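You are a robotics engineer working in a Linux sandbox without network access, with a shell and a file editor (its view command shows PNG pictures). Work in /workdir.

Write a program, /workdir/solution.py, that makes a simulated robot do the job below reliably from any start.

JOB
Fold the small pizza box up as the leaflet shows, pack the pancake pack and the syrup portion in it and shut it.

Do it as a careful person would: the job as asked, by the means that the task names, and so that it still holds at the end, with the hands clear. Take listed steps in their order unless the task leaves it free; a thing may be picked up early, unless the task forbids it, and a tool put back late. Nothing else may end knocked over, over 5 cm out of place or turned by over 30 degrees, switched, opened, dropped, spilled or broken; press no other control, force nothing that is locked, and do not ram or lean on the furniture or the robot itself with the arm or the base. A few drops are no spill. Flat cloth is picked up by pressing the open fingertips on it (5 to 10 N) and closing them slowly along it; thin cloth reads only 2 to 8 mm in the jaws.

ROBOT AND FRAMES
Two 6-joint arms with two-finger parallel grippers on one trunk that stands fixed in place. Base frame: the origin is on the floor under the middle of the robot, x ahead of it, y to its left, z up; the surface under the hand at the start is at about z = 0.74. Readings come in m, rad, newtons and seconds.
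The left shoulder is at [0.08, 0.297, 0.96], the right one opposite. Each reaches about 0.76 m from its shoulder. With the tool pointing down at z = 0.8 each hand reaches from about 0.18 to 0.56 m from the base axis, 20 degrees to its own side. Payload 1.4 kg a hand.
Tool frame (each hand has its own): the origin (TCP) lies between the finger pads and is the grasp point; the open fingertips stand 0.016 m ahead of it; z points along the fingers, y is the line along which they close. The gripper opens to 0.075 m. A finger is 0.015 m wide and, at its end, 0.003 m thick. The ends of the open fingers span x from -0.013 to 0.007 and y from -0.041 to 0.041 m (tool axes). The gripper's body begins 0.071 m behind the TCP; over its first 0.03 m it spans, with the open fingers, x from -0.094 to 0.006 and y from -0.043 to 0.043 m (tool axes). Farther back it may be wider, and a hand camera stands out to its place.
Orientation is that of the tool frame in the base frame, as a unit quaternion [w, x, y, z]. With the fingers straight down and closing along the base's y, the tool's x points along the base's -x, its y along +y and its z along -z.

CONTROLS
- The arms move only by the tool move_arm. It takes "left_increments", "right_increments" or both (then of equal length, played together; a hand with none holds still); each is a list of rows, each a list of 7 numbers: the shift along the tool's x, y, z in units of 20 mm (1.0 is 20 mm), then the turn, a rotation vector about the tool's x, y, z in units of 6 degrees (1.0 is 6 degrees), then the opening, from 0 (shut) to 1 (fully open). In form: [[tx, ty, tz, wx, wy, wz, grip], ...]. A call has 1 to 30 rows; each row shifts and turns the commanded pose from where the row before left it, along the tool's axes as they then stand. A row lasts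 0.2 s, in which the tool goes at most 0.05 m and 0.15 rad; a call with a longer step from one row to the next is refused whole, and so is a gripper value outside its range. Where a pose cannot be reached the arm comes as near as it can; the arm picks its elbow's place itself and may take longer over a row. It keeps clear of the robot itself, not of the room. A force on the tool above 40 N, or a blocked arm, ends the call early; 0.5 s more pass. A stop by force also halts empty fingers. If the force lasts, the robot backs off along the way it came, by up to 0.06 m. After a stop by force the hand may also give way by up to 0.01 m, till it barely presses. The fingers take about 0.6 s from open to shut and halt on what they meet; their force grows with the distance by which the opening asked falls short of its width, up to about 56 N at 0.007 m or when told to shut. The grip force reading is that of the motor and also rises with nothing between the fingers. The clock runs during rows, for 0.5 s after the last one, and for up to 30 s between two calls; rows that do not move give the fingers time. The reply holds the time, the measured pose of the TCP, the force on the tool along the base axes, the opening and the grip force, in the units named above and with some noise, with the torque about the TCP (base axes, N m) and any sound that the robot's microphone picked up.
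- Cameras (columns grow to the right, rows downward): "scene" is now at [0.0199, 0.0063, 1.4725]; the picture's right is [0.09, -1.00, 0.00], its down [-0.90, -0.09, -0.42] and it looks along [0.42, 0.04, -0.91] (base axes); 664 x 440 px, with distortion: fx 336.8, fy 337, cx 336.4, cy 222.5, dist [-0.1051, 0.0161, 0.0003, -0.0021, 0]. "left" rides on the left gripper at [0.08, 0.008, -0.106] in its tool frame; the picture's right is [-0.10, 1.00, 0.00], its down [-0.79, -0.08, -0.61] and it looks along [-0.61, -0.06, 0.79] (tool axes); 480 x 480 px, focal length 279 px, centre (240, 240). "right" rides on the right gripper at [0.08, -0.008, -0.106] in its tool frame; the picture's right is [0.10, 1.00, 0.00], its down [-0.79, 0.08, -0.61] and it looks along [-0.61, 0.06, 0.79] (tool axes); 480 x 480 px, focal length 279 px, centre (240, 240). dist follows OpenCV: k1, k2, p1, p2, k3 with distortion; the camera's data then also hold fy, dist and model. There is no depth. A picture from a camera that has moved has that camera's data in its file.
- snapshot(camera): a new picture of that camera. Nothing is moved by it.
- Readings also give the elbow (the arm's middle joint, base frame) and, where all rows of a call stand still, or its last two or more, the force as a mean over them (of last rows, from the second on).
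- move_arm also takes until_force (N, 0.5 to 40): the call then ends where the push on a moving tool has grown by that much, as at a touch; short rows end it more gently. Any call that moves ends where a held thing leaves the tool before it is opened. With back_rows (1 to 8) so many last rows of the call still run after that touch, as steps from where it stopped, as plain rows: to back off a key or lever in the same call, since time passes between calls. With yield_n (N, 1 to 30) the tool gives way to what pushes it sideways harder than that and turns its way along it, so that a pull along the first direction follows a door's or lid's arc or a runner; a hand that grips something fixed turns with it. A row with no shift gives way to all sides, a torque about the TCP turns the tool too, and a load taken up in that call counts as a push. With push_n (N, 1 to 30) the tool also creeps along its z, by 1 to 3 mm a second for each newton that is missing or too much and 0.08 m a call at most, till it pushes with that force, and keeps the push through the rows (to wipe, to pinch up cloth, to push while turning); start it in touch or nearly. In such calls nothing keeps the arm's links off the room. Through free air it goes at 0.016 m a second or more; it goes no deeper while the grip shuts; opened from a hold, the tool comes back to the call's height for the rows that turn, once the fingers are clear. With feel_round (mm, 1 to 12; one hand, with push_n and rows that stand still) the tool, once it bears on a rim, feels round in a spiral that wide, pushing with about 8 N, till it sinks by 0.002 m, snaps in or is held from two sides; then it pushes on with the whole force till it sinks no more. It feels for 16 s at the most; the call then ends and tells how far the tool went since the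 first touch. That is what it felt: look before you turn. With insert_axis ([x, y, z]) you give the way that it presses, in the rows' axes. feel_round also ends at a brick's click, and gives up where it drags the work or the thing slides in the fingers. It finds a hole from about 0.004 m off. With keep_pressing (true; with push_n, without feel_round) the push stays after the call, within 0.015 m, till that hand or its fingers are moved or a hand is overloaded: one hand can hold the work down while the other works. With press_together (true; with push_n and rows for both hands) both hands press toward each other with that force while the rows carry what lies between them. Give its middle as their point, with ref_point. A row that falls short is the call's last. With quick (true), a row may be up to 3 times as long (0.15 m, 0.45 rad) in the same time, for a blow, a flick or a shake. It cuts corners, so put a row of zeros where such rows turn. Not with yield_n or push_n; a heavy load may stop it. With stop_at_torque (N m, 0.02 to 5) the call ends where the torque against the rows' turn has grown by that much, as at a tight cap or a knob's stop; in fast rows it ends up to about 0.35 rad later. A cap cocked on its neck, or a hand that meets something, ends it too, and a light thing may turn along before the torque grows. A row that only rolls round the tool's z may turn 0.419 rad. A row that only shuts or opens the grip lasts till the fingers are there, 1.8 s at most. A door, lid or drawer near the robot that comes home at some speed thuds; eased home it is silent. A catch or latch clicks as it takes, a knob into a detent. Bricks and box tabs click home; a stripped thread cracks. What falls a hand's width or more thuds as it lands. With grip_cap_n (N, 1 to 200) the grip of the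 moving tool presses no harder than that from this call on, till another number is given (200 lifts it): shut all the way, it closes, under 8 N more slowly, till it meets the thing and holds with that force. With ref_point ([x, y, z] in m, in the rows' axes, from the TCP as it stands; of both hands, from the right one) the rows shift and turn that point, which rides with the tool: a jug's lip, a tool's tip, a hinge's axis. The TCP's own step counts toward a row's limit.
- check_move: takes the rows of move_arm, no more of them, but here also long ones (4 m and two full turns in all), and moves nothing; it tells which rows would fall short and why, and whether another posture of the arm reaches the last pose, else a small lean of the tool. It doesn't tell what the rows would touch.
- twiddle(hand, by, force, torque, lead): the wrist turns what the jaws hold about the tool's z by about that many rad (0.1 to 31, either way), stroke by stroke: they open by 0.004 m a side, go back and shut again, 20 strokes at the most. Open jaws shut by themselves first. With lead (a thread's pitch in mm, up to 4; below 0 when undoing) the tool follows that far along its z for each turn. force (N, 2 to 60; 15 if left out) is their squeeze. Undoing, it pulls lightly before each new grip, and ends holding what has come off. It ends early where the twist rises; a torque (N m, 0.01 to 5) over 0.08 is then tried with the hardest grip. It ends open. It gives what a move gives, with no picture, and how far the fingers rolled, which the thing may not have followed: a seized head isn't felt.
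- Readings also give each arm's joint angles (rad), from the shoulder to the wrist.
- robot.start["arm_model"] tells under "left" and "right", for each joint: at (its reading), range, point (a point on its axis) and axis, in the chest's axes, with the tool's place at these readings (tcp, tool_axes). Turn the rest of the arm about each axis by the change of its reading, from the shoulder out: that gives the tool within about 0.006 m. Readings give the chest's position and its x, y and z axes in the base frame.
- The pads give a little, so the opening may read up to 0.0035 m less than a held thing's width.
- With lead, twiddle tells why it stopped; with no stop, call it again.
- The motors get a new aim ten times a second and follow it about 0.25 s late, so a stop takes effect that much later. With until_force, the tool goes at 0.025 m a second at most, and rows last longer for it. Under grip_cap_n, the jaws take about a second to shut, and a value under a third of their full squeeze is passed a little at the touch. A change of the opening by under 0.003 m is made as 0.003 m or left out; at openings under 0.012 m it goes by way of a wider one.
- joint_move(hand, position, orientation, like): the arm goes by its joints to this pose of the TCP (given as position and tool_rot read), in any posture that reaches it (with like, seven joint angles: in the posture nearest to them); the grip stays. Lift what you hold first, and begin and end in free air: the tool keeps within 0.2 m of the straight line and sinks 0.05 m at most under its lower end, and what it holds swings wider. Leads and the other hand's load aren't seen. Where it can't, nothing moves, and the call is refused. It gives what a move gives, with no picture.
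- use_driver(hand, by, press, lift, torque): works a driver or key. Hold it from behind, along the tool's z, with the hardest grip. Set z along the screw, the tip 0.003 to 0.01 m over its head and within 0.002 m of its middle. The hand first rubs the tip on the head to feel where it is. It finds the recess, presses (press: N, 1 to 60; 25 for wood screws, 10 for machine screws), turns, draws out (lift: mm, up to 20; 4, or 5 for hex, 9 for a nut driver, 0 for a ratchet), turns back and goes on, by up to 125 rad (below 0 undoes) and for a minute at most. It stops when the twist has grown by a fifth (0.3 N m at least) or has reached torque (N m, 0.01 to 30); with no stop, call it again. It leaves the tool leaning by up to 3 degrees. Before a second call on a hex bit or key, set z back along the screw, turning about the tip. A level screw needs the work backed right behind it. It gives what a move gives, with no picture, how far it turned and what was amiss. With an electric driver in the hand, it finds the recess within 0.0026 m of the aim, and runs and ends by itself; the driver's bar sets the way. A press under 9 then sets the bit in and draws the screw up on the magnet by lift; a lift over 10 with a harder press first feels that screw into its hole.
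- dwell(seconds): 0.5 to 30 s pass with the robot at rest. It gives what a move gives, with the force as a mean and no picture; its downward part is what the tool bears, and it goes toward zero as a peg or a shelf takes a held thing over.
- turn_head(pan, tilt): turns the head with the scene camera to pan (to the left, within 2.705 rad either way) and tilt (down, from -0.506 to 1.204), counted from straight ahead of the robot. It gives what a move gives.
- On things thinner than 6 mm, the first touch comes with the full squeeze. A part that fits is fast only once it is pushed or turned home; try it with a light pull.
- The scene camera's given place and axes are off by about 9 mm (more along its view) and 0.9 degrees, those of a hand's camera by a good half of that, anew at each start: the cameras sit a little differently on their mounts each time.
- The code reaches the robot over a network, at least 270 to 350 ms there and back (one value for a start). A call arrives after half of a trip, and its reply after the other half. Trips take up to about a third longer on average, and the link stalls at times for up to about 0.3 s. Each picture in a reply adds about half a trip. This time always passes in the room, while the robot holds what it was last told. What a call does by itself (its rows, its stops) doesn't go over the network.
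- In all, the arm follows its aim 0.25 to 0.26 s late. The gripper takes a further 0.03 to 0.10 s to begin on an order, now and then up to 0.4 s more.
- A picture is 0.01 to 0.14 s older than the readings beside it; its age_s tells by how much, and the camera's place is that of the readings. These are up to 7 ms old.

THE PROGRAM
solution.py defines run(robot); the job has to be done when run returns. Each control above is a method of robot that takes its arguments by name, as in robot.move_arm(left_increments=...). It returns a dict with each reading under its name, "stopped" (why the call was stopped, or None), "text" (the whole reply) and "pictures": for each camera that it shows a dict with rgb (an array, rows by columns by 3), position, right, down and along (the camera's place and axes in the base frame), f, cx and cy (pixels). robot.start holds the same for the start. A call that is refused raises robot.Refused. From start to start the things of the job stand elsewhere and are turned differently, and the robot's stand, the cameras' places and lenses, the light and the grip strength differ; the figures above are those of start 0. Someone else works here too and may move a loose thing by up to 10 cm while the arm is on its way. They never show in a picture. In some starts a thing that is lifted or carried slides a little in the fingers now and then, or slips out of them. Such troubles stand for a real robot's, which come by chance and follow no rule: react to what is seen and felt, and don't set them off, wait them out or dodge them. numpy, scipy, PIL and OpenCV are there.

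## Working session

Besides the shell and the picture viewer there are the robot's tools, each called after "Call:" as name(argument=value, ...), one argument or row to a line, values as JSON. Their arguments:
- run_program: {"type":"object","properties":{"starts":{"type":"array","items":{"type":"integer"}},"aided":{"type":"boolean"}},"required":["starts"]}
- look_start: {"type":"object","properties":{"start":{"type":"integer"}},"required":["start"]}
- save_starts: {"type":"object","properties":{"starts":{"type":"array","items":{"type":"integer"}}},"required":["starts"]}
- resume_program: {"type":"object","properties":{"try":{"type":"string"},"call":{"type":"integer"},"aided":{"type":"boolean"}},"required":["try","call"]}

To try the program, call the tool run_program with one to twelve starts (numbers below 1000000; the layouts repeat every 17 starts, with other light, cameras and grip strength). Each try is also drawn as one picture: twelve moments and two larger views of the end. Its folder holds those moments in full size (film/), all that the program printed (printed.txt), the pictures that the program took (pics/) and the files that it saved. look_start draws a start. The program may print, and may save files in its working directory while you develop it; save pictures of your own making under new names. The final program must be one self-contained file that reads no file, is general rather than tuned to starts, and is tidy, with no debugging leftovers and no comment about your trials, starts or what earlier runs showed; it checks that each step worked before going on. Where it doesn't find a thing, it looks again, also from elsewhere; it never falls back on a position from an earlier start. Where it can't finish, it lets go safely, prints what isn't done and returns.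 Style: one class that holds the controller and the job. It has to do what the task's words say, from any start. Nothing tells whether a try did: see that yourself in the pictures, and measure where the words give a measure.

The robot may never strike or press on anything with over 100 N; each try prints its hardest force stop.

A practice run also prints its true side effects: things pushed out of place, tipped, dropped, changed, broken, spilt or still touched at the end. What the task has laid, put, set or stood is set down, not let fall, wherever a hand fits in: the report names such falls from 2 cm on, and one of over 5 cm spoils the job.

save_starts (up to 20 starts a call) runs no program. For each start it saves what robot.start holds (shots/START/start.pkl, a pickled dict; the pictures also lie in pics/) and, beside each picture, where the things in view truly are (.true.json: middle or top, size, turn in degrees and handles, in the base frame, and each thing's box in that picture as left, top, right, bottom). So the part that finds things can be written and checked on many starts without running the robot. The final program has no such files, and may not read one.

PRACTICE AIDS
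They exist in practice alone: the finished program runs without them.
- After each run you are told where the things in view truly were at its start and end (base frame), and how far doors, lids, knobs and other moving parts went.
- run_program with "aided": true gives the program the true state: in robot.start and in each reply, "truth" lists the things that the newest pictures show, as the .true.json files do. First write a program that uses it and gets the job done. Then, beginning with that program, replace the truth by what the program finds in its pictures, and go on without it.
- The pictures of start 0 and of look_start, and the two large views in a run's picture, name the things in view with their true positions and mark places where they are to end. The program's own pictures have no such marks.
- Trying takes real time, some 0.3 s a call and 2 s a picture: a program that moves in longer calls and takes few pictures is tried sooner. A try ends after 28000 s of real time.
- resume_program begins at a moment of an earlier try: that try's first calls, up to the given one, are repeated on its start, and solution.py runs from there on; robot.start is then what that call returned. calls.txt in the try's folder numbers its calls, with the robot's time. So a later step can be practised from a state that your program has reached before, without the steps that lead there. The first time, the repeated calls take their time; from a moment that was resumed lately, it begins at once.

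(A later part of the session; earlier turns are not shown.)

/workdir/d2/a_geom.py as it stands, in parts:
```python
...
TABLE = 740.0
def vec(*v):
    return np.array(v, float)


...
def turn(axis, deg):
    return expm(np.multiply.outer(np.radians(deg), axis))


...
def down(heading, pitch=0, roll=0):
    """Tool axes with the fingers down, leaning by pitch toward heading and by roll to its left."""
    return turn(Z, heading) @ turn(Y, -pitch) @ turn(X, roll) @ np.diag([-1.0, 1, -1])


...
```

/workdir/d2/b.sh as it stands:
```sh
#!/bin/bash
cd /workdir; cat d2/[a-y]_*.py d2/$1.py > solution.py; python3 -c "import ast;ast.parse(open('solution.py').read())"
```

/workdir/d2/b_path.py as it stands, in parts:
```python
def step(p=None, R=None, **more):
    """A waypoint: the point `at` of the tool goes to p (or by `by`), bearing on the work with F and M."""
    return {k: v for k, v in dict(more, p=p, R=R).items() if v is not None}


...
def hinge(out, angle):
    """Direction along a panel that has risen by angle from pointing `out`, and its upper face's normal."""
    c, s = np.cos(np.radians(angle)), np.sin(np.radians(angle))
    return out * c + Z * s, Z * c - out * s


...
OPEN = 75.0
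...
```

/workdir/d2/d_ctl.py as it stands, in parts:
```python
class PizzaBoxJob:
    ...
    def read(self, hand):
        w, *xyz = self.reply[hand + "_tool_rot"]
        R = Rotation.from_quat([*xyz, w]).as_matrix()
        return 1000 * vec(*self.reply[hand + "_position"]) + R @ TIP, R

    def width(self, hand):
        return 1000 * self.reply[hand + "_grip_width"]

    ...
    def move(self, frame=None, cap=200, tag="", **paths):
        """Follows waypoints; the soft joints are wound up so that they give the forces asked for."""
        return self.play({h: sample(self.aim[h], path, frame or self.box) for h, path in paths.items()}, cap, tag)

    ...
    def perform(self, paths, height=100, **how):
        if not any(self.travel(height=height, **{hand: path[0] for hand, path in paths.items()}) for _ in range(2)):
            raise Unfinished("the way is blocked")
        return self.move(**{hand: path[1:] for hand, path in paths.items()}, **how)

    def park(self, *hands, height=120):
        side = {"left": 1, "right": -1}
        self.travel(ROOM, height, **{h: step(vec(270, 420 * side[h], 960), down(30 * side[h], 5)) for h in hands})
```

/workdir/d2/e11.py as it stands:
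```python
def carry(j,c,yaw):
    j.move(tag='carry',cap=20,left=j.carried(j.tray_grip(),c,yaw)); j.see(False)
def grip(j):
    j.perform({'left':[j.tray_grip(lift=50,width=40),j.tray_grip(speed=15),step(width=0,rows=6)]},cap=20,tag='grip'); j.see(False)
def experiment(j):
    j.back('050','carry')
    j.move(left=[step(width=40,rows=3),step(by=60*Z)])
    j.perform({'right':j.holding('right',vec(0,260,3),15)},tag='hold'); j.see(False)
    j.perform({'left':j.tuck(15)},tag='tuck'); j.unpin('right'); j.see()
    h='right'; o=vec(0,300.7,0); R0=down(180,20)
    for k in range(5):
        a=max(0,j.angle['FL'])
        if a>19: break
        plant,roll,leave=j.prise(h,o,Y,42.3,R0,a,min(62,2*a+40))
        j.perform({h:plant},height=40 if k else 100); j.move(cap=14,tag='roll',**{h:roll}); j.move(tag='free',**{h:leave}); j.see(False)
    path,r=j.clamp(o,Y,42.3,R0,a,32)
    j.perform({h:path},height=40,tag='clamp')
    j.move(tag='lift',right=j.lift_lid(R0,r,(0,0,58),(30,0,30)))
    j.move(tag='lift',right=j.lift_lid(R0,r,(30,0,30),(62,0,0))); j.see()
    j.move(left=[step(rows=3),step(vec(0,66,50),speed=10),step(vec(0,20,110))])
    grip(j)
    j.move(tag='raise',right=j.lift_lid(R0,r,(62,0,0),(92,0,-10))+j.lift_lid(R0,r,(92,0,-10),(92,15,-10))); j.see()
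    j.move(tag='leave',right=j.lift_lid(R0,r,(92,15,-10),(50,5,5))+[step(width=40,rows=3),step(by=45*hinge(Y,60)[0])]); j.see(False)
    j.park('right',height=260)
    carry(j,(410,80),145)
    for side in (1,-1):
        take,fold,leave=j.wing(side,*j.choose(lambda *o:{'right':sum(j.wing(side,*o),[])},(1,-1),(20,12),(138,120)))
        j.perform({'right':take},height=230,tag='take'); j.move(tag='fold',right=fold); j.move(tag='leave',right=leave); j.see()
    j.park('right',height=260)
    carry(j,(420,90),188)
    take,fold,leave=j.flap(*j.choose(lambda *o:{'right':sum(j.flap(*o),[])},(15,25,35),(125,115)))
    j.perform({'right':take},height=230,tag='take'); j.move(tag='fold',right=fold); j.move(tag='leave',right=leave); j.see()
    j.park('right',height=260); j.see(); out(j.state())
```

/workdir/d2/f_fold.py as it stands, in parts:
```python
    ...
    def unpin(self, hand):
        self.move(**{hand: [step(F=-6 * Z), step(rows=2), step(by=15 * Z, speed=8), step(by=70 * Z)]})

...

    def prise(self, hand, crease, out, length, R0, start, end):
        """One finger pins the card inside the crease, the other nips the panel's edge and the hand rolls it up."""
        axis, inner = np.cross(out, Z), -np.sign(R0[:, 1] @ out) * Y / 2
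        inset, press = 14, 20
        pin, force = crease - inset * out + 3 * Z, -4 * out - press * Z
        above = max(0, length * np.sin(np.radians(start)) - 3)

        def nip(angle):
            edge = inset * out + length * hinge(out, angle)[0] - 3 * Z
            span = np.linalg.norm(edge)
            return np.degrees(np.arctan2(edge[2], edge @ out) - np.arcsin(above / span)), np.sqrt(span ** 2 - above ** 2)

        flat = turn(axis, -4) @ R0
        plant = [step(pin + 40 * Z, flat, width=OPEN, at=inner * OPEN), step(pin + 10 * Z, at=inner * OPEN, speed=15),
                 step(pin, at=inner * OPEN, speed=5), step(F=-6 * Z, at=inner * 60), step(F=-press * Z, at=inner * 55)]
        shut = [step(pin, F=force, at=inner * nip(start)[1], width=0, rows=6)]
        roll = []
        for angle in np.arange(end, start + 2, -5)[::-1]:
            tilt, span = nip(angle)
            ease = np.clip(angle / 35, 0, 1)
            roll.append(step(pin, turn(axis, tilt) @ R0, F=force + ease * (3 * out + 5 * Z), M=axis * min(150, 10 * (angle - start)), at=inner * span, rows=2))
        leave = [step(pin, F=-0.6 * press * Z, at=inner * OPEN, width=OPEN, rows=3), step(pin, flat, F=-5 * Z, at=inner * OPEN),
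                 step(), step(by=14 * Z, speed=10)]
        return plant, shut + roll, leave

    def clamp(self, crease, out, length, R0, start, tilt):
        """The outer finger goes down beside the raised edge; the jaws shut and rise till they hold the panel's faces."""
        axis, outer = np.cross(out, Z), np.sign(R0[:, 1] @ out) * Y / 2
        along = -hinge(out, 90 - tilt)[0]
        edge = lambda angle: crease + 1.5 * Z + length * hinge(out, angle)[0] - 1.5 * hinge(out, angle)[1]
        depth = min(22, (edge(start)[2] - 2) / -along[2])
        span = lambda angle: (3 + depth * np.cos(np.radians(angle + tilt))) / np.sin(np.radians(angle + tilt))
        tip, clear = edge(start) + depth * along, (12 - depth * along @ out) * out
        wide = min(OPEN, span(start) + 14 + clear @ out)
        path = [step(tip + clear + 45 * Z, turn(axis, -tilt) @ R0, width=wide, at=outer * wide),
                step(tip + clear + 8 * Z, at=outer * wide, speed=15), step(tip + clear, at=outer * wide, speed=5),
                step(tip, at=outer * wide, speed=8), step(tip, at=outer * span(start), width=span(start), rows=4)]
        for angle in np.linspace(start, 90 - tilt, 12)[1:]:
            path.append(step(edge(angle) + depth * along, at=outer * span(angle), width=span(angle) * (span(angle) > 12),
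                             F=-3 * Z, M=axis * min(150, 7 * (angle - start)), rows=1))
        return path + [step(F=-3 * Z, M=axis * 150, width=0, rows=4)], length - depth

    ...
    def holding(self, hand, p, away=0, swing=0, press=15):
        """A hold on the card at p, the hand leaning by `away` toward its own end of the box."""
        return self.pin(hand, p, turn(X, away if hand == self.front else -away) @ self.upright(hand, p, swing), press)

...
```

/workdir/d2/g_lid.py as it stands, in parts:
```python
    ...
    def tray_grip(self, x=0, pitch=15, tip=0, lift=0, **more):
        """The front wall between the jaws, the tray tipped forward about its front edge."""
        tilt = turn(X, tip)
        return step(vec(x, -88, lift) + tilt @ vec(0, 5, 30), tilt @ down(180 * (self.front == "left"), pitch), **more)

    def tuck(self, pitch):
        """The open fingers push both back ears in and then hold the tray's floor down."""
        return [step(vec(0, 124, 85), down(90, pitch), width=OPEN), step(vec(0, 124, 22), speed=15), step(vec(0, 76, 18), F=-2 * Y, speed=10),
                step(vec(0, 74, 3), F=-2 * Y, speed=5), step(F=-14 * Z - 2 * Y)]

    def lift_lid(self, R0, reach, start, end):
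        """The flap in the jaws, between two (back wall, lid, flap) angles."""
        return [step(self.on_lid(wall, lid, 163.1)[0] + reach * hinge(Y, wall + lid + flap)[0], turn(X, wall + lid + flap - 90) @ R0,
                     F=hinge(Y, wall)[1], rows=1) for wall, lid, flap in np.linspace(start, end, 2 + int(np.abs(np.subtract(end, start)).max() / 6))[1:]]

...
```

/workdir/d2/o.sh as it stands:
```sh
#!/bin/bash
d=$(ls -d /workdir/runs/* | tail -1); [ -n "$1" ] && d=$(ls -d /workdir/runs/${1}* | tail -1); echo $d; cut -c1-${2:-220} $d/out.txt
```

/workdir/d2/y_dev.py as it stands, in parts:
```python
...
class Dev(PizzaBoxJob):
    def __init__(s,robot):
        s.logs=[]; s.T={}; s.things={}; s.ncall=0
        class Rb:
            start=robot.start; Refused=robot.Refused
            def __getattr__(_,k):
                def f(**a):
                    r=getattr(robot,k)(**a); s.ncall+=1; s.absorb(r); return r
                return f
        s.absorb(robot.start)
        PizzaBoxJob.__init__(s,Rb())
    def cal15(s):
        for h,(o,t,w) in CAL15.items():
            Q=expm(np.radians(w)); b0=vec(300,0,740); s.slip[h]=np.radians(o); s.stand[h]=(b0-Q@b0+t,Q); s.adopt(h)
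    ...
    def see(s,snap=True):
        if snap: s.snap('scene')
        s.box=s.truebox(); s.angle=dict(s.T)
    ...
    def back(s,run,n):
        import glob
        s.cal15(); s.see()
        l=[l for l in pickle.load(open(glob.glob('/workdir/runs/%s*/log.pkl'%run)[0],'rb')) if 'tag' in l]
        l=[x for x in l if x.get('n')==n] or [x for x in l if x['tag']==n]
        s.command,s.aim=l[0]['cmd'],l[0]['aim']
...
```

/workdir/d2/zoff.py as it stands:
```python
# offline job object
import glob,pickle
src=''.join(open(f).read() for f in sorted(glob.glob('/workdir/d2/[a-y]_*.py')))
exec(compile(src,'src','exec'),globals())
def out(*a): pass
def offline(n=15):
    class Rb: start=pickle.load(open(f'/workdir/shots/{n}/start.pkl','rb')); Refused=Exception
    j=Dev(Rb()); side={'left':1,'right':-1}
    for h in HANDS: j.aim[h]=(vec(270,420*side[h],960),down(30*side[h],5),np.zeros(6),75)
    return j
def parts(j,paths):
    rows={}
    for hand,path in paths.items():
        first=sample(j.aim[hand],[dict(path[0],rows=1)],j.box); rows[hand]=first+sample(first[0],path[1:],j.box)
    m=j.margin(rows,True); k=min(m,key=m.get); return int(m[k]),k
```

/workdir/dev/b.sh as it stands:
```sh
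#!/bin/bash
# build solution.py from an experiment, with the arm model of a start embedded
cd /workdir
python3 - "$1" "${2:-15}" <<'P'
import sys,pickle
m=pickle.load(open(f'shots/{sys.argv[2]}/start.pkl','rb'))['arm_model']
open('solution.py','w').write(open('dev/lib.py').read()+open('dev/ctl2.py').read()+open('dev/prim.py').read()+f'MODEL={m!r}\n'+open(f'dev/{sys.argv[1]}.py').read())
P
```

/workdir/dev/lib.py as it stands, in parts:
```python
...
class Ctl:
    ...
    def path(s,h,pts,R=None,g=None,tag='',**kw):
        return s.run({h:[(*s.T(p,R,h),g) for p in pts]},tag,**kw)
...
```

```bash
cd /workdir; python3 - <<'E'
s=open('d2/f_fold.py').read()
a=s.index('    def prise('); b=s.index('    def clamp(')
s=s[:a]+'''    def prise(self, crease, out, length, R0, start, end, inset=14):
        """One finger pins the card inside the crease, the other nips the panel's edge and the hand rolls it up."""
        axis, inner = np.cross(out, Z), -np.sign(R0[:, 1] @ out) * Y / 2
        pin, force = crease - inset * out + 3 * Z, -3 * out - 20 * Z
        above = max(0, length * np.sin(np.radians(start)) - 3)

        def nip(angle):
            edge = inset * out + length * hinge(out, angle)[0] - 3 * Z
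            span = np.linalg.norm(edge)
            return np.degrees(np.arctan2(edge[2], edge @ out) - np.arcsin(above / span)), np.sqrt(span ** 2 - above ** 2)

        flat, wide = turn(axis, -3.5) @ R0, min(OPEN, inset + length + 9)
        plant = [step(pin + 40 * Z, flat, width=wide, at=inner * wide), step(pin + 10 * Z, at=inner * wide, speed=15),
                 step(pin, at=inner * wide, speed=5), step(F=-6 * Z, at=inner * wide * 0.7), step(F=-20 * Z, at=inner * wide * 0.8)]
        shut = [step(pin, F=force, M=-100 * axis, at=inner * nip(start)[1], width=0, rows=6)]
        roll = []
        for angle in np.arange(end, start + 2, -5)[::-1]:
            tilt, span = nip(angle)
            ease = np.clip(angle / 35, 0, 1)
            roll.append(step(pin, turn(axis, tilt) @ R0, F=force + ease * (2 * out + 5 * Z), M=axis * min(150, 10 * (angle - start)), at=inner * span, rows=2))
        leave = [step(pin, F=-12 * Z, at=inner * wide, width=wide, rows=3), step(pin, flat, F=-5 * Z, at=inner * wide),
                 step(), step(by=14 * Z, speed=10)]
        return plant, shut, roll, leave

'''+s[b:]
open('d2/f_fold.py','w').write(s)
s=open('d2/e11.py').read()
a=s.index("        plant,roll,leave=j.prise"); b=s.index("    path,r=j.clamp")
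s=s[:a]+'''        plant,shut,roll,leave=j.prise(o,Y,42.3,R0,a,min(62,2*a+40))
        j.perform({h:plant},height=40 if k else 100)
        for n in range(4):
            w=j.width(h); j.move(cap=14,tag='nip',**{h:shut})
            if w-j.width(h)<1: break
        j.move(cap=14,tag='roll',**{h:roll}); j.move(tag='free',**{h:leave}); j.see(False)
'''+s[b:]
s=s.replace("step(vec(0,66,50),speed=10),step(vec(0,20,110))","step(vec(0,78,60),speed=10),step(vec(0,50,110))")
open('d2/e11.py','w').write(s)
s=open('d2/g_lid.py').read()
s=s.replace("step(vec(0, 76, 18), F=-2 * Y, speed=10)","step(vec(0, 82, 18), F=-2 * Y, speed=10)").replace("step(vec(0, 74, 3), F=-2 * Y, speed=5), step(F=-14 * Z - 2 * Y)","step(vec(0, 80, 3), F=-1 * Y, speed=5), step(F=-14 * Z)")
open('d2/g_lid.py','w').write(s)
E
d2/b.sh e11; cat > d2/q.sh <<'E'
#!/bin/bash
/workdir/d2/o.sh $1 $2 | grep -v "tight {'arms'" | sed -E 's/ (WT9.|WT8[5-9]|IW9.|IW8[5-9]|FW9.|FW89|RF90|LF90|RF89|LF89|RS89|LS89|RS90|LS90)//g'
E
chmod +x d2/q.sh
```

```text
(no output)
```

Call:
resume_program(
  try="050_start15",
  call=209,
  aided=true,
)

```text
start 15: the program ran to its end; ended at 657 s after 18 calls; force stops 0; side effects: pancake box is still touched; pancake box lid is still touched; pancake box flap is still touched; pancake box right back ear is still touched; pancake box left back ear is still touched; picture: runs/053_start15/film.png
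truly, at the start (base frame, m): small pizza box middle [0.366, 0.077, 0.741], turned -177.0 degrees; pancake pack middle [0.451, 0.386, 0.751], turned 76.0 degrees; small pizza box inside top [0.366, 0.075, 0.743], turned -177.0 degrees; syrup portion middle [0.339, -0.407, 0.749], turned 131.0 degrees; small pizza box lid flap middle [0.384, -0.244, 0.741], turned to 0.0 degrees (shut 90.0, open 0.0); small pizza box right lid wing middle [0.282, -0.151, 0.741], turned to 0.0 degrees (shut 90.0, open 0.0); small pizza box inner wall middle [0.356, 0.246, 0.741], turned to -0.0 degrees (shut 90.0, open 0.0); small pizza box wall top middle [0.358, 0.218, 0.741], turned to -0.0 degrees (shut 90.0, open 0.0); small pizza box lid middle [0.378, -0.142, 0.741], turned to 0.0 degrees (shut 90.0, open 0.0); small pizza box right front ear middle [0.252, 0.183, 0.741], turned to -0.0 degrees (shut 90.0, open 0.0); small pizza box front wall middle [0.359, 0.189, 0.741], turned to -0.0 degrees (shut 90.0, open 0.0); small pizza box left lid wing middle [0.475, -0.14, 0.741], turned to 0.0 degrees (shut 90.0, open 0.0)
truly, at the end (base frame, m): small pizza box middle [0.398, 0.087, 0.741], turned -175.0 degrees; small pizza box inside top [0.398, 0.085, 0.743], turned -175.0 degrees; syrup portion middle [0.339, -0.407, 0.749], turned 131.0 degrees; small pizza box lid flap middle [0.429, -0.233, 0.745], turned to 10.3 degrees (shut 90.0, open 0.0); small pizza box back wall middle [0.409, -0.025, 0.741], turned to 0.1 degrees (shut 90.0, open 0.0); small pizza box right back ear middle [0.343, 0.019, 0.767], turned to 135.4 degrees (shut 90.0, open 0.0); small pizza box left back ear middle [0.465, 0.03, 0.767], turned to 134.3 degrees (shut 90.0, open 0.0); small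 pizza box lid middle [0.419, -0.131, 0.741], turned to -0.1 degrees (shut 90.0, open 0.0); small pizza box right side middle [0.317, 0.079, 0.767], turned to 90.5 degrees (shut 90.0, open 0.0); small pizza box left side middle [0.48, 0.095, 0.767], turned to 89.3 degrees (shut 90.0, open 0.0); small pizza box right lid wing middle [0.323, -0.144, 0.741], turned to 0.1 degrees (shut 90.0, open 0.0); small pizza box left lid wing middle [0.516, -0.125, 0.742], turned to 0.4 degrees (shut 90.0, open 0.0); small pizza box inner wall middle [0.391, 0.166, 0.767], turned to 89.2 degrees (shut 90.0, open 0.0); small pizza box wall top middle [0.39, 0.17, 0.793], turned to 90.0 degrees (shut 90.0, open 0.0); small pizza box front wall middle [0.39, 0.174, 0.767], turned to 89.4 degrees (shut 90.0, open 0.0); small pizza box right front ear middle [0.338, 0.165, 0.767], turned to 89.6 degrees (shut 90.0, open 0.0)
truly, parts that move: small pizza box lid flap turns from 90 (shut) to 0 (open) degrees: 0 at the start, 0 to 32.1 on the way, 10.3 at the end; small pizza box right lid wing turns from 90 (shut) to 0 (open) degrees: 0 at the start, 0 to 0.1 on the way, 0.1 at the end; small pizza box inner wall turns from 90 (shut) to 0 (open) degrees: -0 at the start, -0 to 89.2 on the way, 89.2 at the end; small pizza box wall top turns from 90 (shut) to 0 (open) degrees: -0 at the start, -0 to 91.4 on the way, 90 at the end; small pizza box lid turns from 90 (shut) to 0 (open) degrees: 0 at the start, -0.2 to 0.1 on the way, -0.1 at the end; small pizza box right front ear turns from 90 (shut) to 0 (open) degrees: -0 at the start, -0 to 89.6 on the way, 89.6 at the end; small pizza box front wall turns from 90 (shut) to 0 (open) degrees: -0 at the start, -0 to 89.5 on the way, 89.4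 at the end; small pizza box left lid wing turns from 90 (shut) to 0 (open) degrees: 0 at the start, 0 to 0.4 on the way, 0.4 at the end
```

```bash
cd /workdir; d2/q.sh
```

```text
/workdir/runs/053_start15
hold[4] r[2 262 3] e[2 2 0] F[0 -1 -18] | box[398 87] y-174 RB70 LB72 
tuck[6] l[2 78 4] e[2 -2 1] F[-1 -1 -15] w75/0 | box[398 87] y-174 RS91 RB135 LB135 
nip[11] r[4 315 1] e[4 0 0] F[1 -2 -18] w50/10 | box[398 87] y-174 RS91 RB135 LB134 
nip[12] r[4 315 1] e[4 1 0] F[0 -3 -22] w50/9 | box[398 87] y-174 RS91 RB135 LB134 
roll[13] r[2 316 13] e[2 6 -2] F[1 -3 -13] w39/9 | box[398 87] y-174 RB135 LB134 FL32 
free[14] r[1 320 12] e[1 1 -3] F[1 1 1] w66/0 | box[398 87] y-174 RB135 LB134 FL10 
nip[17] r[4 316 1] e[4 2 0] F[0 -3 -20] w47/11 | box[398 87] y-174 RB135 LB134 FL10 
nip[18] r[4 316 1] e[4 1 0] F[-1 -2 -21] w47/10 | box[398 87] y-175 RB135 LB134 FL10 
UNFINISHED there is no room for the next move
```

```bash
cd /workdir; cat > tmp/f3.py <<'E'
exec(open('/workdir/d2/zoff.py').read()); j=offline()
o=vec(0,300.7,0)
for c,yaw in (((400,90),186),((400,90),172),((400,40),180),((340,60),186),((450,60),180),((400,60),200)):
  j.box=(vec(*c,TABLE),turn(Z,yaw))
  for pa in (15,25):
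    s='%s %d pa%d'%(c,yaw,pa)
    for pb in (10,20,30):
        R0=down(180,pb); A=j.tuck(pa); pr=sum(j.prise(o,Y,42.3,R0,10,58),[]); cl,r=j.clamp(o,Y,42.3,R0,20,32)
        f=lambda t:'%d %s'%(t[0],t[1][0][0]+t[1][1][:5] if t[1]!='arms' else 'arms')
        s+=' | '+f(parts(j,{'left':A[-2:],'right':pr}) if 0 else parts(j,{'left':[dict(A[-2],R=A[0]['R'])]*2,'right':pr}))+', '+f(parts(j,{'left':[dict(A[-2],R=A[0]['R'])]*2,'right':cl+j.lift_lid(R0,r,(0,0,58),(62,0,0))}))
    print(s)
E
python3 tmp/f3.py
```

```text
(400, 90) 186 pa15 | -12 arms, 60 rtable | -27 arms, 57 rtable | -13 arms, 39 rtable
(400, 90) 186 pa25 | 11 arms, 59 ltable | 3 arms, 57 rtable | 15 arms, 39 rtable
(400, 90) 172 pa15 | -19 arms, 56 rplate | -29 arms, 39 rplate | -18 arms, 27 rplate
(400, 90) 172 pa25 | -13 arms, 56 rplate | -25 arms, 39 rplate | -14 arms, 27 rplate
(400, 40) 180 pa15 | -12 arms, 60 rtable | -27 arms, 57 rtable | -13 arms, 39 rtable
(400, 40) 180 pa25 | 10 arms, 59 ltable | 2 arms, 57 rtable | 13 arms, 39 rtable
(340, 60) 186 pa15 | -21 arms, 60 rtable | -32 arms, 57 rtable | -22 arms, 39 rtable
(340, 60) 186 pa25 | 10 arms, 59 ltable | 1 arms, 57 rtable | 9 arms, 39 rtable
(450, 60) 180 pa15 | -12 arms, 60 rtable | -23 arms, 57 rtable | -6 arms, 39 rtable
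(450, 60) 180 pa25 | 10 arms, 59 ltable | 2 arms, 57 rtable | 14 arms, 39 rtable
(400, 60) 200 pa15 | -17 arms, 23 rjoint | -21 arms, 57 rtable | -10 arms, 39 rtable
(400, 60) 200 pa25 | 13 arms, 23 rjoint | 16 arms, 57 rtable | 21 arms, 39 rtable
```

```bash
cd /workdir; python3 - <<'E'
s=open('d2/e11.py').read()
l1="    j.perform({'right':j.holding('right',vec(0,260,3),15)},tag='hold'); j.see(False)\n    j.perform({'left':j.tuck(15)},tag='tuck'); j.unpin('right'); j.see()\n"
s=s.replace(l1,'').replace("    path,r=j.clamp",l1+"    path,r=j.clamp")
open('d2/e11.py','w').write(s)
E
d2/b.sh e11
```

```text
(no output)
```

Call:
resume_program(
  try="050_start15",
  call=209,
  aided=true,
)

```text
start 15: the program crashed; ended at 614 s after 2 calls; force stops 0; side effects: none; picture: runs/054_start15/film.png
truly, at the start (base frame, m): small pizza box middle [0.366, 0.077, 0.741], turned -177.0 degrees; pancake pack middle [0.451, 0.386, 0.751], turned 76.0 degrees; small pizza box inside top [0.366, 0.075, 0.743], turned -177.0 degrees; syrup portion middle [0.339, -0.407, 0.749], turned 131.0 degrees; small pizza box lid flap middle [0.384, -0.244, 0.741], turned to 0.0 degrees (shut 90.0, open 0.0); small pizza box right lid wing middle [0.282, -0.151, 0.741], turned to 0.0 degrees (shut 90.0, open 0.0); small pizza box inner wall middle [0.356, 0.246, 0.741], turned to -0.0 degrees (shut 90.0, open 0.0); small pizza box wall top middle [0.358, 0.218, 0.741], turned to -0.0 degrees (shut 90.0, open 0.0); small pizza box lid middle [0.378, -0.142, 0.741], turned to 0.0 degrees (shut 90.0, open 0.0); small pizza box right front ear middle [0.252, 0.183, 0.741], turned to -0.0 degrees (shut 90.0, open 0.0); small pizza box front wall middle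 [0.359, 0.189, 0.741], turned to -0.0 degrees (shut 90.0, open 0.0); small pizza box left lid wing middle [0.475, -0.14, 0.741], turned to 0.0 degrees (shut 90.0, open 0.0)
truly, at the end (base frame, m): small pizza box middle [0.398, 0.087, 0.742], turned -174.0 degrees; pancake pack middle [0.451, 0.386, 0.751], turned 76.0 degrees; small pizza box inside top [0.398, 0.085, 0.743], turned -174.0 degrees; syrup portion middle [0.339, -0.407, 0.749], turned 131.0 degrees; small pizza box wall top middle [0.39, 0.17, 0.793], turned to 90.1 degrees (shut 90.0, open 0.0); small pizza box inner wall middle [0.39, 0.166, 0.767], turned to 89.0 degrees (shut 90.0, open 0.0); small pizza box front wall middle [0.39, 0.174, 0.767], turned to 89.4 degrees (shut 90.0, open 0.0); small pizza box right front ear middle [0.338, 0.165, 0.767], turned to 89.6 degrees (shut 90.0, open 0.0); small pizza box right side middle [0.317, 0.079, 0.767], turned to 89.3 degrees (shut 90.0, open 0.0); small pizza box left side middle [0.479, 0.095, 0.767], turned to 89.3 degrees (shut 90.0, open 0.0); small pizza box right back ear middle [0.352, -0.01, 0.767], turned to 70.5 degrees (shut 90.0, open 0.0); small pizza box left back ear middle [0.461, 0.001, 0.767], turned to 71.8 degrees (shut 90.0, open 0.0); small pizza box back wall middle [0.409, -0.025, 0.742], turned to -0.2 degrees (shut 90.0, open 0.0); small pizza box lid middle [0.419, -0.131, 0.741], turned to 0.1 degrees (shut 90.0, open 0.0); small pizza box right lid wing middle [0.323, -0.144, 0.742], turned to 0.1 degrees (shut 90.0, open 0.0); small pizza box left lid wing middle [0.516, -0.125, 0.742], turned to 0.4 degrees (shut 90.0, open 0.0)
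truly, parts that move: small pizza box lid flap turns from 90 (shut) to 0 (open) degrees: 0 at the start, 0 to 0 on the way, 0 at the end; small pizza box right lid wing turns from 90 (shut) to 0 (open) degrees: 0 at the start, 0 to 0.1 on the way, 0.1 at the end; small pizza box inner wall turns from 90 (shut) to 0 (open) degrees: -0 at the start, -0 to 89.2 on the way, 89 at the end; small pizza box wall top turns from 90 (shut) to 0 (open) degrees: -0 at the start, -0 to 91.4 on the way, 90.1 at the end; small pizza box lid turns from 90 (shut) to 0 (open) degrees: 0 at the start, 0 to 0.1 on the way, 0.1 at the end; small pizza box right front ear turns from 90 (shut) to 0 (open) degrees: -0 at the start, -0 to 89.6 on the way, 89.6 at the end; small pizza box front wall turns from 90 (shut) to 0 (open) degrees: -0 at the start, -0 to 89.5 on the way, 89.4 at the end; small pizza box left lid wing turns from 90 (shut) to 0 (open) degrees: 0 at the start, 0 to 0.4 on the way, 0.4 at the end
Traceback (most recent call last):
  File "solution.py", line 593, in run
    try: experiment(j)
         ~~~~~~~~~~^^^
  File "solution.py", line 605, in experiment
    a=max(0,j.angle['FL'])
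            ~~~~~~~^^^^^^
KeyError: 'FL'
```

```bash
cd /workdir; d2/q.sh
```

```text
/workdir/runs/054_start15cut: /workdir/runs/054_start15/out.txt: No such file or directory
```

```bash
cd /workdir; sed -i "s/s.logs=\[\]; s.T={};/s.logs=[]; s.T={k:0 for k in SHORT.values()};/" d2/y_dev.py; sed -i "s/    j.move(left=\[step(width=40,rows=3),step(by=60\*Z)\])/&; j.park('left')/" d2/e11.py; d2/b.sh e11
```

```text
(no output)
```

Call:
resume_program(
  try="050_start15",
  call=209,
  aided=true,
)

```text
start 15: the program ran to its end; ended at 697 s after 29 calls; force stops 0; side effects: pancake box flap is still touched; picture: runs/055_start15/film.png
truly, at the start (base frame, m): small pizza box middle [0.366, 0.077, 0.741], turned -177.0 degrees; pancake pack middle [0.451, 0.386, 0.751], turned 76.0 degrees; small pizza box inside top [0.366, 0.075, 0.743], turned -177.0 degrees; syrup portion middle [0.339, -0.407, 0.749], turned 131.0 degrees; small pizza box lid flap middle [0.384, -0.244, 0.741], turned to 0.0 degrees (shut 90.0, open 0.0); small pizza box right lid wing middle [0.282, -0.151, 0.741], turned to 0.0 degrees (shut 90.0, open 0.0); small pizza box inner wall middle [0.356, 0.246, 0.741], turned to -0.0 degrees (shut 90.0, open 0.0); small pizza box wall top middle [0.358, 0.218, 0.741], turned to -0.0 degrees (shut 90.0, open 0.0); small pizza box lid middle [0.378, -0.142, 0.741], turned to 0.0 degrees (shut 90.0, open 0.0); small pizza box right front ear middle [0.252, 0.183, 0.741], turned to -0.0 degrees (shut 90.0, open 0.0); small pizza box front wall middle [0.359, 0.189, 0.741], turned to -0.0 degrees (shut 90.0, open 0.0); small pizza box left lid wing middle [0.475, -0.14, 0.741], turned to 0.0 degrees (shut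 90.0, open 0.0)
truly, at the end (base frame, m): small pizza box middle [0.388, 0.129, 0.76], turned -174.0 degrees; pancake pack middle [0.451, 0.386, 0.751], turned 76.0 degrees; small pizza box inside top [0.389, 0.128, 0.762], turned -174.0 degrees; syrup portion middle [0.339, -0.407, 0.749], turned 131.0 degrees; small pizza box lid flap middle [0.415, -0.116, 0.947], turned to 16.5 degrees (shut 90.0, open 0.0); small pizza box inner wall middle [0.379, 0.212, 0.768], turned to 89.2 degrees (shut 90.0, open 0.0); small pizza box wall top middle [0.379, 0.221, 0.792], turned to 90.0 degrees (shut 90.0, open 0.0); small pizza box front wall middle [0.379, 0.219, 0.767], turned to 89.4 degrees (shut 90.0, open 0.0); small pizza box left front ear middle [0.431, 0.221, 0.767], turned to 89.6 degrees (shut 90.0, open 0.0); small pizza box right front ear middle [0.328, 0.21, 0.766], turned to 89.6 degrees (shut 90.0, open 0.0); small pizza box left side middle [0.469, 0.143, 0.785], turned to 89.3 degrees (shut 90.0, open 0.0); small pizza box right side middle [0.307, 0.126, 0.785], turned to 91.5 degrees (shut 90.0, open 0.0); small pizza box lid middle [0.408, -0.051, 0.87], turned to 6.5 degrees (shut 90.0, open 0.0); small pizza box left back ear middle [0.45, 0.056, 0.804], turned to 83.2 degrees (shut 90.0, open 0.0); small pizza box right back ear middle [0.345, 0.046, 0.802], turned to 87.4 degrees (shut 90.0, open 0.0); small pizza box back wall middle [0.4, 0.025, 0.795], turned to 27.3 degrees (shut 90.0, open 0.0)
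truly, parts that move: small pizza box lid flap turns from 90 (shut) to 0 (open) degrees: 0 at the start, 0 to 51.3 on the way, 16.5 at the end; small pizza box right lid wing turns from 90 (shut) to 0 (open) degrees: 0 at the start, 0 to 0.4 on the way, 0.4 at the end; small pizza box inner wall turns from 90 (shut) to 0 (open) degrees: -0 at the start, -0 to 89.2 on the way, 89.2 at the end; small pizza box wall top turns from 90 (shut) to 0 (open) degrees: -0 at the start, -0 to 91.4 on the way, 90 at the end; small pizza box lid turns from 90 (shut) to 0 (open) degrees: 0 at the start, -0.1 to 16.4 on the way, 6.5 at the end; small pizza box right front ear turns from 90 (shut) to 0 (open) degrees: -0 at the start, -0 to 89.6 on the way, 89.6 at the end; small pizza box front wall turns from 90 (shut) to 0 (open) degrees: -0 at the start, -0 to 89.5 on the way, 89.4 at the end; small pizza box left lid wing turns from 90 (shut) to 0 (open) degrees: 0 at the start, 0 to 0.4 on the way, 0.4 at the end
```

```bash
cd /workdir; d2/q.sh
```

```text
/workdir/runs/055_start15
nip[6] r[6 318 1] e[6 3 0] F[-2 -3 -23] w52/12 | box[398 84] y-174 RB70 LB72 
nip[7] r[5 318 1] e[5 3 0] F[0 -3 -21] w51/10 | box[398 84] y-174 RB70 LB72 
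roll[8] r[10 314 10] e[10 4 -5] F[-1 0 -13] w28/0 | box[398 85] y-174 RB70 LB72 FL8 
free[9] r[1 321 13] e[1 1 -2] F[0 0 1] w65/0 | box[398 86] y-174 RB70 LB72 FL8 
nip[12] r[4 318 1] e[4 4 0] F[0 -3 -21] w52/11 | box[399 81] y-174 RB70 LB72 FL8 
nip[13] r[4 318 1] e[4 4 0] F[-1 -3 -21] w52/11 | box[399 81] y-174 RB70 LB72 FL8 
roll[14] r[2 317 17] e[2 11 -1] F[1 -3 -12] w38/12 | box[399 82] y-174 RB70 LB72 FL51 
free[15] r[1 321 13] e[1 1 -2] F[1 0 0] w65/0 | box[399 82] y-174 RB70 LB72 FL21 
hold[17] r[2 263 3] e[2 3 0] F[0 -1 -16] | box[399 82] y-174 RB70 LB72 FL21 
tuck[19] l[2 80 6] e[2 0 3] F[3 -1 -16] w75/0 | box[399 82] y-174 RS92 RB130 LB133 FL21 
clamp[23] r[0 315 21] e[0 1 -3] F[2 0 -2] w4/11 | box[399 83] y-174 RS92 RB134 LB134 FL50 
lift[24] r[0 282 130] e[0 -3 -2] F[0 1 2] w2/58 | box[399 83] y-175 RS92 RB134 LB134 BW20 LID12 FL26 
lift[25] r[-1 209 204] e[-1 10 -10] F[-2 -2 4] w2/58 | box[399 82] y-175 RS92 RB134 LB134 BW45 LID16 FL4 
grip[29] l[-1 -83 30] e[-1 0 0] F[1 0 0] | box[388 129] y-174 t12 z0.76 RS92 RB87 LB83 BW27 LID6 FL16 
  tight {'r reach': -149, 'r joints': -35, 'arms': -11}
UNFINISHED there is no room for the next move
```

```bash
cd /workdir; python3 - <<'E'
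s=open('d2/e11.py').read()
a=s.index("    j.back("); b=s.index("    j.park('right',height=260)")
s=s[:a]+'''    j.cal15(); j.unsure={'left','right'}; j.see(); j.park('right',height=260); grip(j)
    carry(j,(400,90),186)
    j.move(tag='tip',cap=20,left=[j.tray_grip(tip=11,rows=6)]); j.see()
    o=vec(0,86.5,0); R0=down(180,25); path,rad=j.clamp(o,Y,256.5,R0,8,35); r=rad-214.2
    j.perform({'right':path[:4]},tag='under')
    j.move(tag='level',cap=20,left=[j.tray_grip(F=-4*Z,rows=5)])
    j.move(tag='clamp',right=path[4:10])
    j.move(tag='clamp',right=path[10:])
    j.move(tag='raise',right=j.lift_lid(R0,r,(55,0,0),(92,0,-10))+j.lift_lid(R0,r,(92,0,-10),(92,15,-10))); j.see()
    j.move(tag='leave',right=j.lift_lid(R0,r,(92,15,-10),(50,5,5))+[step(width=40,rows=3),step(by=45*hinge(Y,60)[0])]); j.see(False)
'''+s[b:]
open('d2/e13.py','w').write(s)
E
d2/b.sh e13
```

```text
(no output)
```

Call:
resume_program(
  try="051_start15",
  call=243,
  aided=true,
)

```text
start 15: the program ran to its end; ended at 748 s after 16 calls; force stops 0; side effects: pancake box front is still touched; pancake box inner is still touched; pancake box flap is still touched; picture: runs/056_start15/film.png
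truly, at the start (base frame, m): small pizza box middle [0.366, 0.077, 0.741], turned -177.0 degrees; pancake pack middle [0.451, 0.386, 0.751], turned 76.0 degrees; small pizza box inside top [0.366, 0.075, 0.743], turned -177.0 degrees; syrup portion middle [0.339, -0.407, 0.749], turned 131.0 degrees; small pizza box lid flap middle [0.384, -0.244, 0.741], turned to 0.0 degrees (shut 90.0, open 0.0); small pizza box right lid wing middle [0.282, -0.151, 0.741], turned to 0.0 degrees (shut 90.0, open 0.0); small pizza box inner wall middle [0.356, 0.246, 0.741], turned to -0.0 degrees (shut 90.0, open 0.0); small pizza box wall top middle [0.358, 0.218, 0.741], turned to -0.0 degrees (shut 90.0, open 0.0); small pizza box lid middle [0.378, -0.142, 0.741], turned to 0.0 degrees (shut 90.0, open 0.0); small pizza box right front ear middle [0.252, 0.183, 0.741], turned to -0.0 degrees (shut 90.0, open 0.0); small pizza box front wall middle [0.359, 0.189, 0.741], turned to -0.0 degrees (shut 90.0, open 0.0); small pizza box left lid wing middle [0.475, -0.14, 0.741], turned to 0.0 degrees (shut 90.0, open 0.0)
truly, at the end (base frame, m): small pizza box middle [0.399, 0.101, 0.742], turned -174.0 degrees; pancake pack middle [0.451, 0.386, 0.751], turned 76.0 degrees; small pizza box inside top [0.399, 0.099, 0.743], turned -174.0 degrees; syrup portion middle [0.339, -0.407, 0.749], turned 131.0 degrees; small pizza box wall top middle [0.39, 0.183, 0.793], turned to 90.2 degrees (shut 90.0, open 0.0); small pizza box inner wall middle [0.39, 0.18, 0.767], turned to 90.3 degrees (shut 90.0, open 0.0); small pizza box lid flap middle [0.425, -0.135, 0.907], turned to 3.2 degrees (shut 90.0, open 0.0); small pizza box left front ear middle [0.442, 0.189, 0.767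], turned to 89.8 degrees (shut 90.0, open 0.0); small pizza box right side middle [0.318, 0.092, 0.767], turned to 89.2 degrees (shut 90.0, open 0.0); small pizza box left side middle [0.48, 0.11, 0.767], turned to 89.2 degrees (shut 90.0, open 0.0); small pizza box lid middle [0.419, -0.08, 0.822], turned to 42.3 degrees (shut 90.0, open 0.0); small pizza box right lid wing middle [0.323, -0.092, 0.825], turned to 0.1 degrees (shut 90.0, open 0.0); small pizza box left lid wing middle [0.515, -0.071, 0.825], turned to 0.3 degrees (shut 90.0, open 0.0); small pizza box right back ear middle [0.355, 0.01, 0.768], turned to 85.6 degrees (shut 90.0, open 0.0); small pizza box left back ear middle [0.462, 0.02, 0.767], turned to 83.0 degrees (shut 90.0, open 0.0); small pizza box back wall middle [0.411, -0.01, 0.748], turned to 13.9 degrees (shut 90.0, open 0.0)
truly, parts that move: small pizza box lid flap turns from 90 (shut) to 0 (open) degrees: 0 at the start, 0 to 3.2 on the way, 3.2 at the end; small pizza box right lid wing turns from 90 (shut) to 0 (open) degrees: 0 at the start, 0 to 0.1 on the way, 0.1 at the end; small pizza box inner wall turns from 90 (shut) to 0 (open) degrees: -0 at the start, -0 to 90.3 on the way, 90.3 at the end; small pizza box wall top turns from 90 (shut) to 0 (open) degrees: -0 at the start, -0 to 90.3 on the way, 90.2 at the end; small pizza box lid turns from 90 (shut) to 0 (open) degrees: 0 at the start, -1.7 to 42.3 on the way, 42.3 at the end; small pizza box right front ear turns from 90 (shut) to 0 (open) degrees: -0 at the start, -0 to -0 on the way, -0 at the end; small pizza box front wall turns from 90 (shut) to 0 (open) degrees: -0 at the start, -0 to 89.6 on the way, 89.5 at the end; small pizza box left lid wing turns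 from 90 (shut) to 0 (open) degrees: 0 at the start, 0 to 0.4 on the way, 0.3 at the end
```

```bash
cd /workdir; d2/q.sh
```

```text
/workdir/runs/056_start15
  tight {'r joints': 6}
grip[8] l[1 -83 29] e[1 0 -1] F[0 -1 0] w9/27 | box[396 113] y-175 RB86 LB83 
carry[9] l[1 -62 29] e[2 -2 -1] F[-2 2 -1] w9/27 | box[399 92] y-174 RB86 LB83 
tip[10] l[-1 -90 29] e[-1 -1 -1] F[1 0 -1] w9/27 | box[400 95] y-174 t10 z0.757 RB86 LB83 
under[13] r[1 301 36] e[1 1 -1] F[0 -1 0] w67/0 | box[400 95] y-174 t10 z0.757 RB86 LB83 BW-3 
level[14] l[3 -85 29] e[3 -2 -1] F[-2 2 -2] w9/27 | box[399 98] y-174 RB86 LB83 BW3 LID3 
clamp[15] r[7 302 95] e[7 9 -17] F[0 -2 0] w13/1 r[3 -2 -1] | box[398 100] y-174 RB86 LB83 BW13 LID13 FL2 
clamp[16] r[6 234 174] e[6 13 -19] F[-1 -2 1] w2/58 r[4 -2 1] | box[399 101] y-174 RB86 LB83 BW14 LID42 FL3 
  tight {'r reach': -37, 'r joints': -25}
UNFINISHED there is no room for the next move
```

```bash
cd /workdir; python3 - <<'E'
s=open('d2/g_lid.py').read()
a=s.index("        return [step(vec(0, 124, 85)"); b=s.index("    def lift_lid")
s=s[:a]+'''        return [step(vec(0, 130, 85), down(90, pitch), width=52), step(vec(0, 130, 18), speed=15), step(vec(0, 75, 14), F=-2 * Y, speed=10),
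                step(vec(0, 73, 3), F=-1 * Y, speed=5), step(F=-14 * Z)]

'''+s[b:]
open('d2/g_lid.py','w').write(s)
s=open('d2/e11.py').read()
a=s.index("    j.back("); b=s.index("    j.park('right',height=260)")
s=s[:a]+'''    j.back('055','hold'); h='right'; o=vec(0,300.7,0); R0=down(180,20); a=21
    j.perform({'left':j.tuck(22)},tag='tuck'); j.unpin('right'); j.see()
    path,r=j.clamp(o,Y,42.3,R0,a,32)
    j.perform({h:path},height=40,tag='clamp')
    j.move(tag='lift',right=j.lift_lid(R0,r,(0,0,58),(30,10,15))+j.lift_lid(R0,r,(30,10,15),(50,10,-5)))
    j.move(tag='lift',right=j.lift_lid(R0,r,(50,10,-5),(62,10,-10)))
    j.move(tag='lift',right=j.lift_lid(R0,r,(62,10,-10),(70,10,-12))); j.see()
    j.move(tag='lower',right=j.lift_lid(R0,r,(70,10,-12),(34,4,12)))
    j.move(tag='off',left=[step(rows=3),step(vec(0,80,25),speed=8),step(vec(0,76,70),speed=10),step(vec(0,40,110))]); j.see(False)
    grip(j)
    j.move(tag='raise',right=j.lift_lid(R0,r,(34,4,12),(60,10,-5)))
    j.move(tag='raise',right=j.lift_lid(R0,r,(60,10,-5),(92,14,-12))); j.see()
    j.move(tag='leave',right=j.lift_lid(R0,r,(92,14,-12),(48,5,5))+[step(width=40,rows=3),step(by=45*hinge(Y,60)[0])]); j.see(False)
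'''+s[b:]
open('d2/e13.py','w').write(s)
E
d2/b.sh e13
```

```text
(no output)
```

Call:
resume_program(
  try="055_start15",
  call=226,
  aided=true,
)

```text
start 15: the program ran to its end; ended at 704 s after 16 calls; force stops 0; side effects: pancake box front is still touched; pancake box inner is still touched; pancake box flap is still touched; picture: runs/057_start15/film.png
truly, at the start (base frame, m): small pizza box middle [0.366, 0.077, 0.741], turned -177.0 degrees; pancake pack middle [0.451, 0.386, 0.751], turned 76.0 degrees; small pizza box inside top [0.366, 0.075, 0.743], turned -177.0 degrees; syrup portion middle [0.339, -0.407, 0.749], turned 131.0 degrees; small pizza box lid flap middle [0.384, -0.244, 0.741], turned to 0.0 degrees (shut 90.0, open 0.0); small pizza box right lid wing middle [0.282, -0.151, 0.741], turned to 0.0 degrees (shut 90.0, open 0.0); small pizza box inner wall middle [0.356, 0.246, 0.741], turned to -0.0 degrees (shut 90.0, open 0.0); small pizza box wall top middle [0.358, 0.218, 0.741], turned to -0.0 degrees (shut 90.0, open 0.0); small pizza box lid middle [0.378, -0.142, 0.741], turned to 0.0 degrees (shut 90.0, open 0.0); small pizza box right front ear middle [0.252, 0.183, 0.741], turned to -0.0 degrees (shut 90.0, open 0.0); small pizza box front wall middle [0.359, 0.189, 0.741], turned to -0.0 degrees (shut 90.0, open 0.0); small pizza box left lid wing middle [0.475, -0.14, 0.741], turned to 0.0 degrees (shut 90.0, open 0.0)
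truly, at the end (base frame, m): small pizza box middle [0.396, 0.085, 0.743], turned -175.0 degrees; pancake pack middle [0.451, 0.386, 0.751], turned 76.0 degrees; small pizza box inside top [0.396, 0.084, 0.745], turned -175.0 degrees; syrup portion middle [0.339, -0.407, 0.749], turned 131.0 degrees; small pizza box wall top middle [0.388, 0.169, 0.793], turned to 89.4 degrees (shut 90.0, open 0.0); small pizza box inner wall middle [0.389, 0.166, 0.768], turned to 91.1 degrees (shut 90.0, open 0.0); small pizza box front wall middle [0.388, 0.172, 0.767], turned to 89.6 degrees (shut 90.0, open 0.0); small pizza box lid flap middle [0.41, -0.094, 0.959], turned to -5.7 degrees (shut 90.0, open 0.0); small pizza box right front ear middle [0.336, 0.165, 0.768], turned to 89.6 degrees (shut 90.0, open 0.0); small pizza box right side middle [0.314, 0.079, 0.769], turned to 89.1 degrees (shut 90.0, open 0.0); small pizza box left side middle [0.477, 0.093, 0.769], turned to 89.1 degrees (shut 90.0, open 0.0); small pizza box lid middle [0.407, -0.058, 0.863], turned to 16.9 degrees (shut 90.0, open 0.0); small pizza box right lid wing middle [0.311, -0.067, 0.866], turned to 0.4 degrees (shut 90.0, open 0.0); small pizza box left lid wing middle [0.504, -0.051, 0.866], turned to 0.4 degrees (shut 90.0, open 0.0); small pizza box right back ear middle [0.349, -0.003, 0.77], turned to 86.7 degrees (shut 90.0, open 0.0); small pizza box left back ear middle [0.456, 0.006, 0.771], turned to 86.7 degrees (shut 90.0, open 0.0)
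truly, parts that move: small pizza box lid flap turns from 90 (shut) to 0 (open) degrees: 0 at the start, -7.5 to 51.3 on the way, -5.7 at the end; small pizza box right lid wing turns from 90 (shut) to 0 (open) degrees: 0 at the start, 0 to 0.4 on the way, 0.4 at the end; small pizza box inner wall turns from 90 (shut) to 0 (open) degrees: -0 at the start, -0 to 91.1 on the way, 91.1 at the end; small pizza box wall top turns from 90 (shut) to 0 (open) degrees: -0 at the start, -0 to 91.4 on the way, 89.4 at the end; small pizza box lid turns from 90 (shut) to 0 (open) degrees: 0 at the start, -0.1 to 25.4 on the way, 16.9 at the end; small pizza box right front ear turns from 90 (shut) to 0 (open) degrees: -0 at the start, -0 to 89.6 on the way, 89.6 at the end; small pizza box front wall turns from 90 (shut) to 0 (open) degrees: -0 at the start, -0 to 89.7 on the way, 89.6 at the end; small pizza box left lid wing turns from 90 (shut) to 0 (open) degrees: 0 at the start, 0 to 0.4 on the way, 0.4 at the end
```

```bash
cd /workdir; d2/q.sh
```

```text
/workdir/runs/057_start15
tuck[3] l[3 69 4] e[3 -4 1] F[-1 -2 -15] w52/0 | box[399 82] y-174 RB133 LB131 FL21 
clamp[7] r[0 316 21] e[0 2 -3] F[1 0 -2] w5/10 | box[399 83] y-174 RB133 LB131 FL49 
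lift[8] r[-1 218 200] e[-1 2 -3] F[2 -1 1] w2/58 | box[399 82] y-175 RB133 LB131 BW47 LID12 FL-3 
lift[9] r[-1 177 223] e[-1 4 -3] F[-1 -1 1] w2/58 | box[399 82] y-175 RB133 LB131 BW59 LID12 FL-8 
lift[10] r[-2 160 227] e[-2 17 -8] F[-1 -4 1] w2/58 r[3 0 -1] | box[399 82] y-175 RB133 LB131 BW52 LID25 FL-5 
lower[12] r[-4 270 156] e[-4 -5 5] F[3 0 -1] w2/58 | box[399 81] y-175 RB133 LB131 BW32 LID10 FL8 
off[13] l[-1 41 109] e[-1 1 -1] F[2 -2 1] w52/0 | box[397 88] y-175 t3 z0.746 RB83 LB83 BW26 LID10 FL11 
grip[15] l[1 -81 30] e[1 2 0] F[-1 -1 0] w9/24 | box[396 85] y-175 t2 z0.744 RB83 LB83 BW27 LID11 FL10 
raise[16] r[-2 180 224] e[-2 1 0] F[0 -1 1] w2/58 | box[396 85] y-175 t1 z0.743 RB87 LB87 BW53 LID17 FL-6 
  tight {'r reach': -42, 'r joints': -33}
UNFINISHED there is no room for the next move
```

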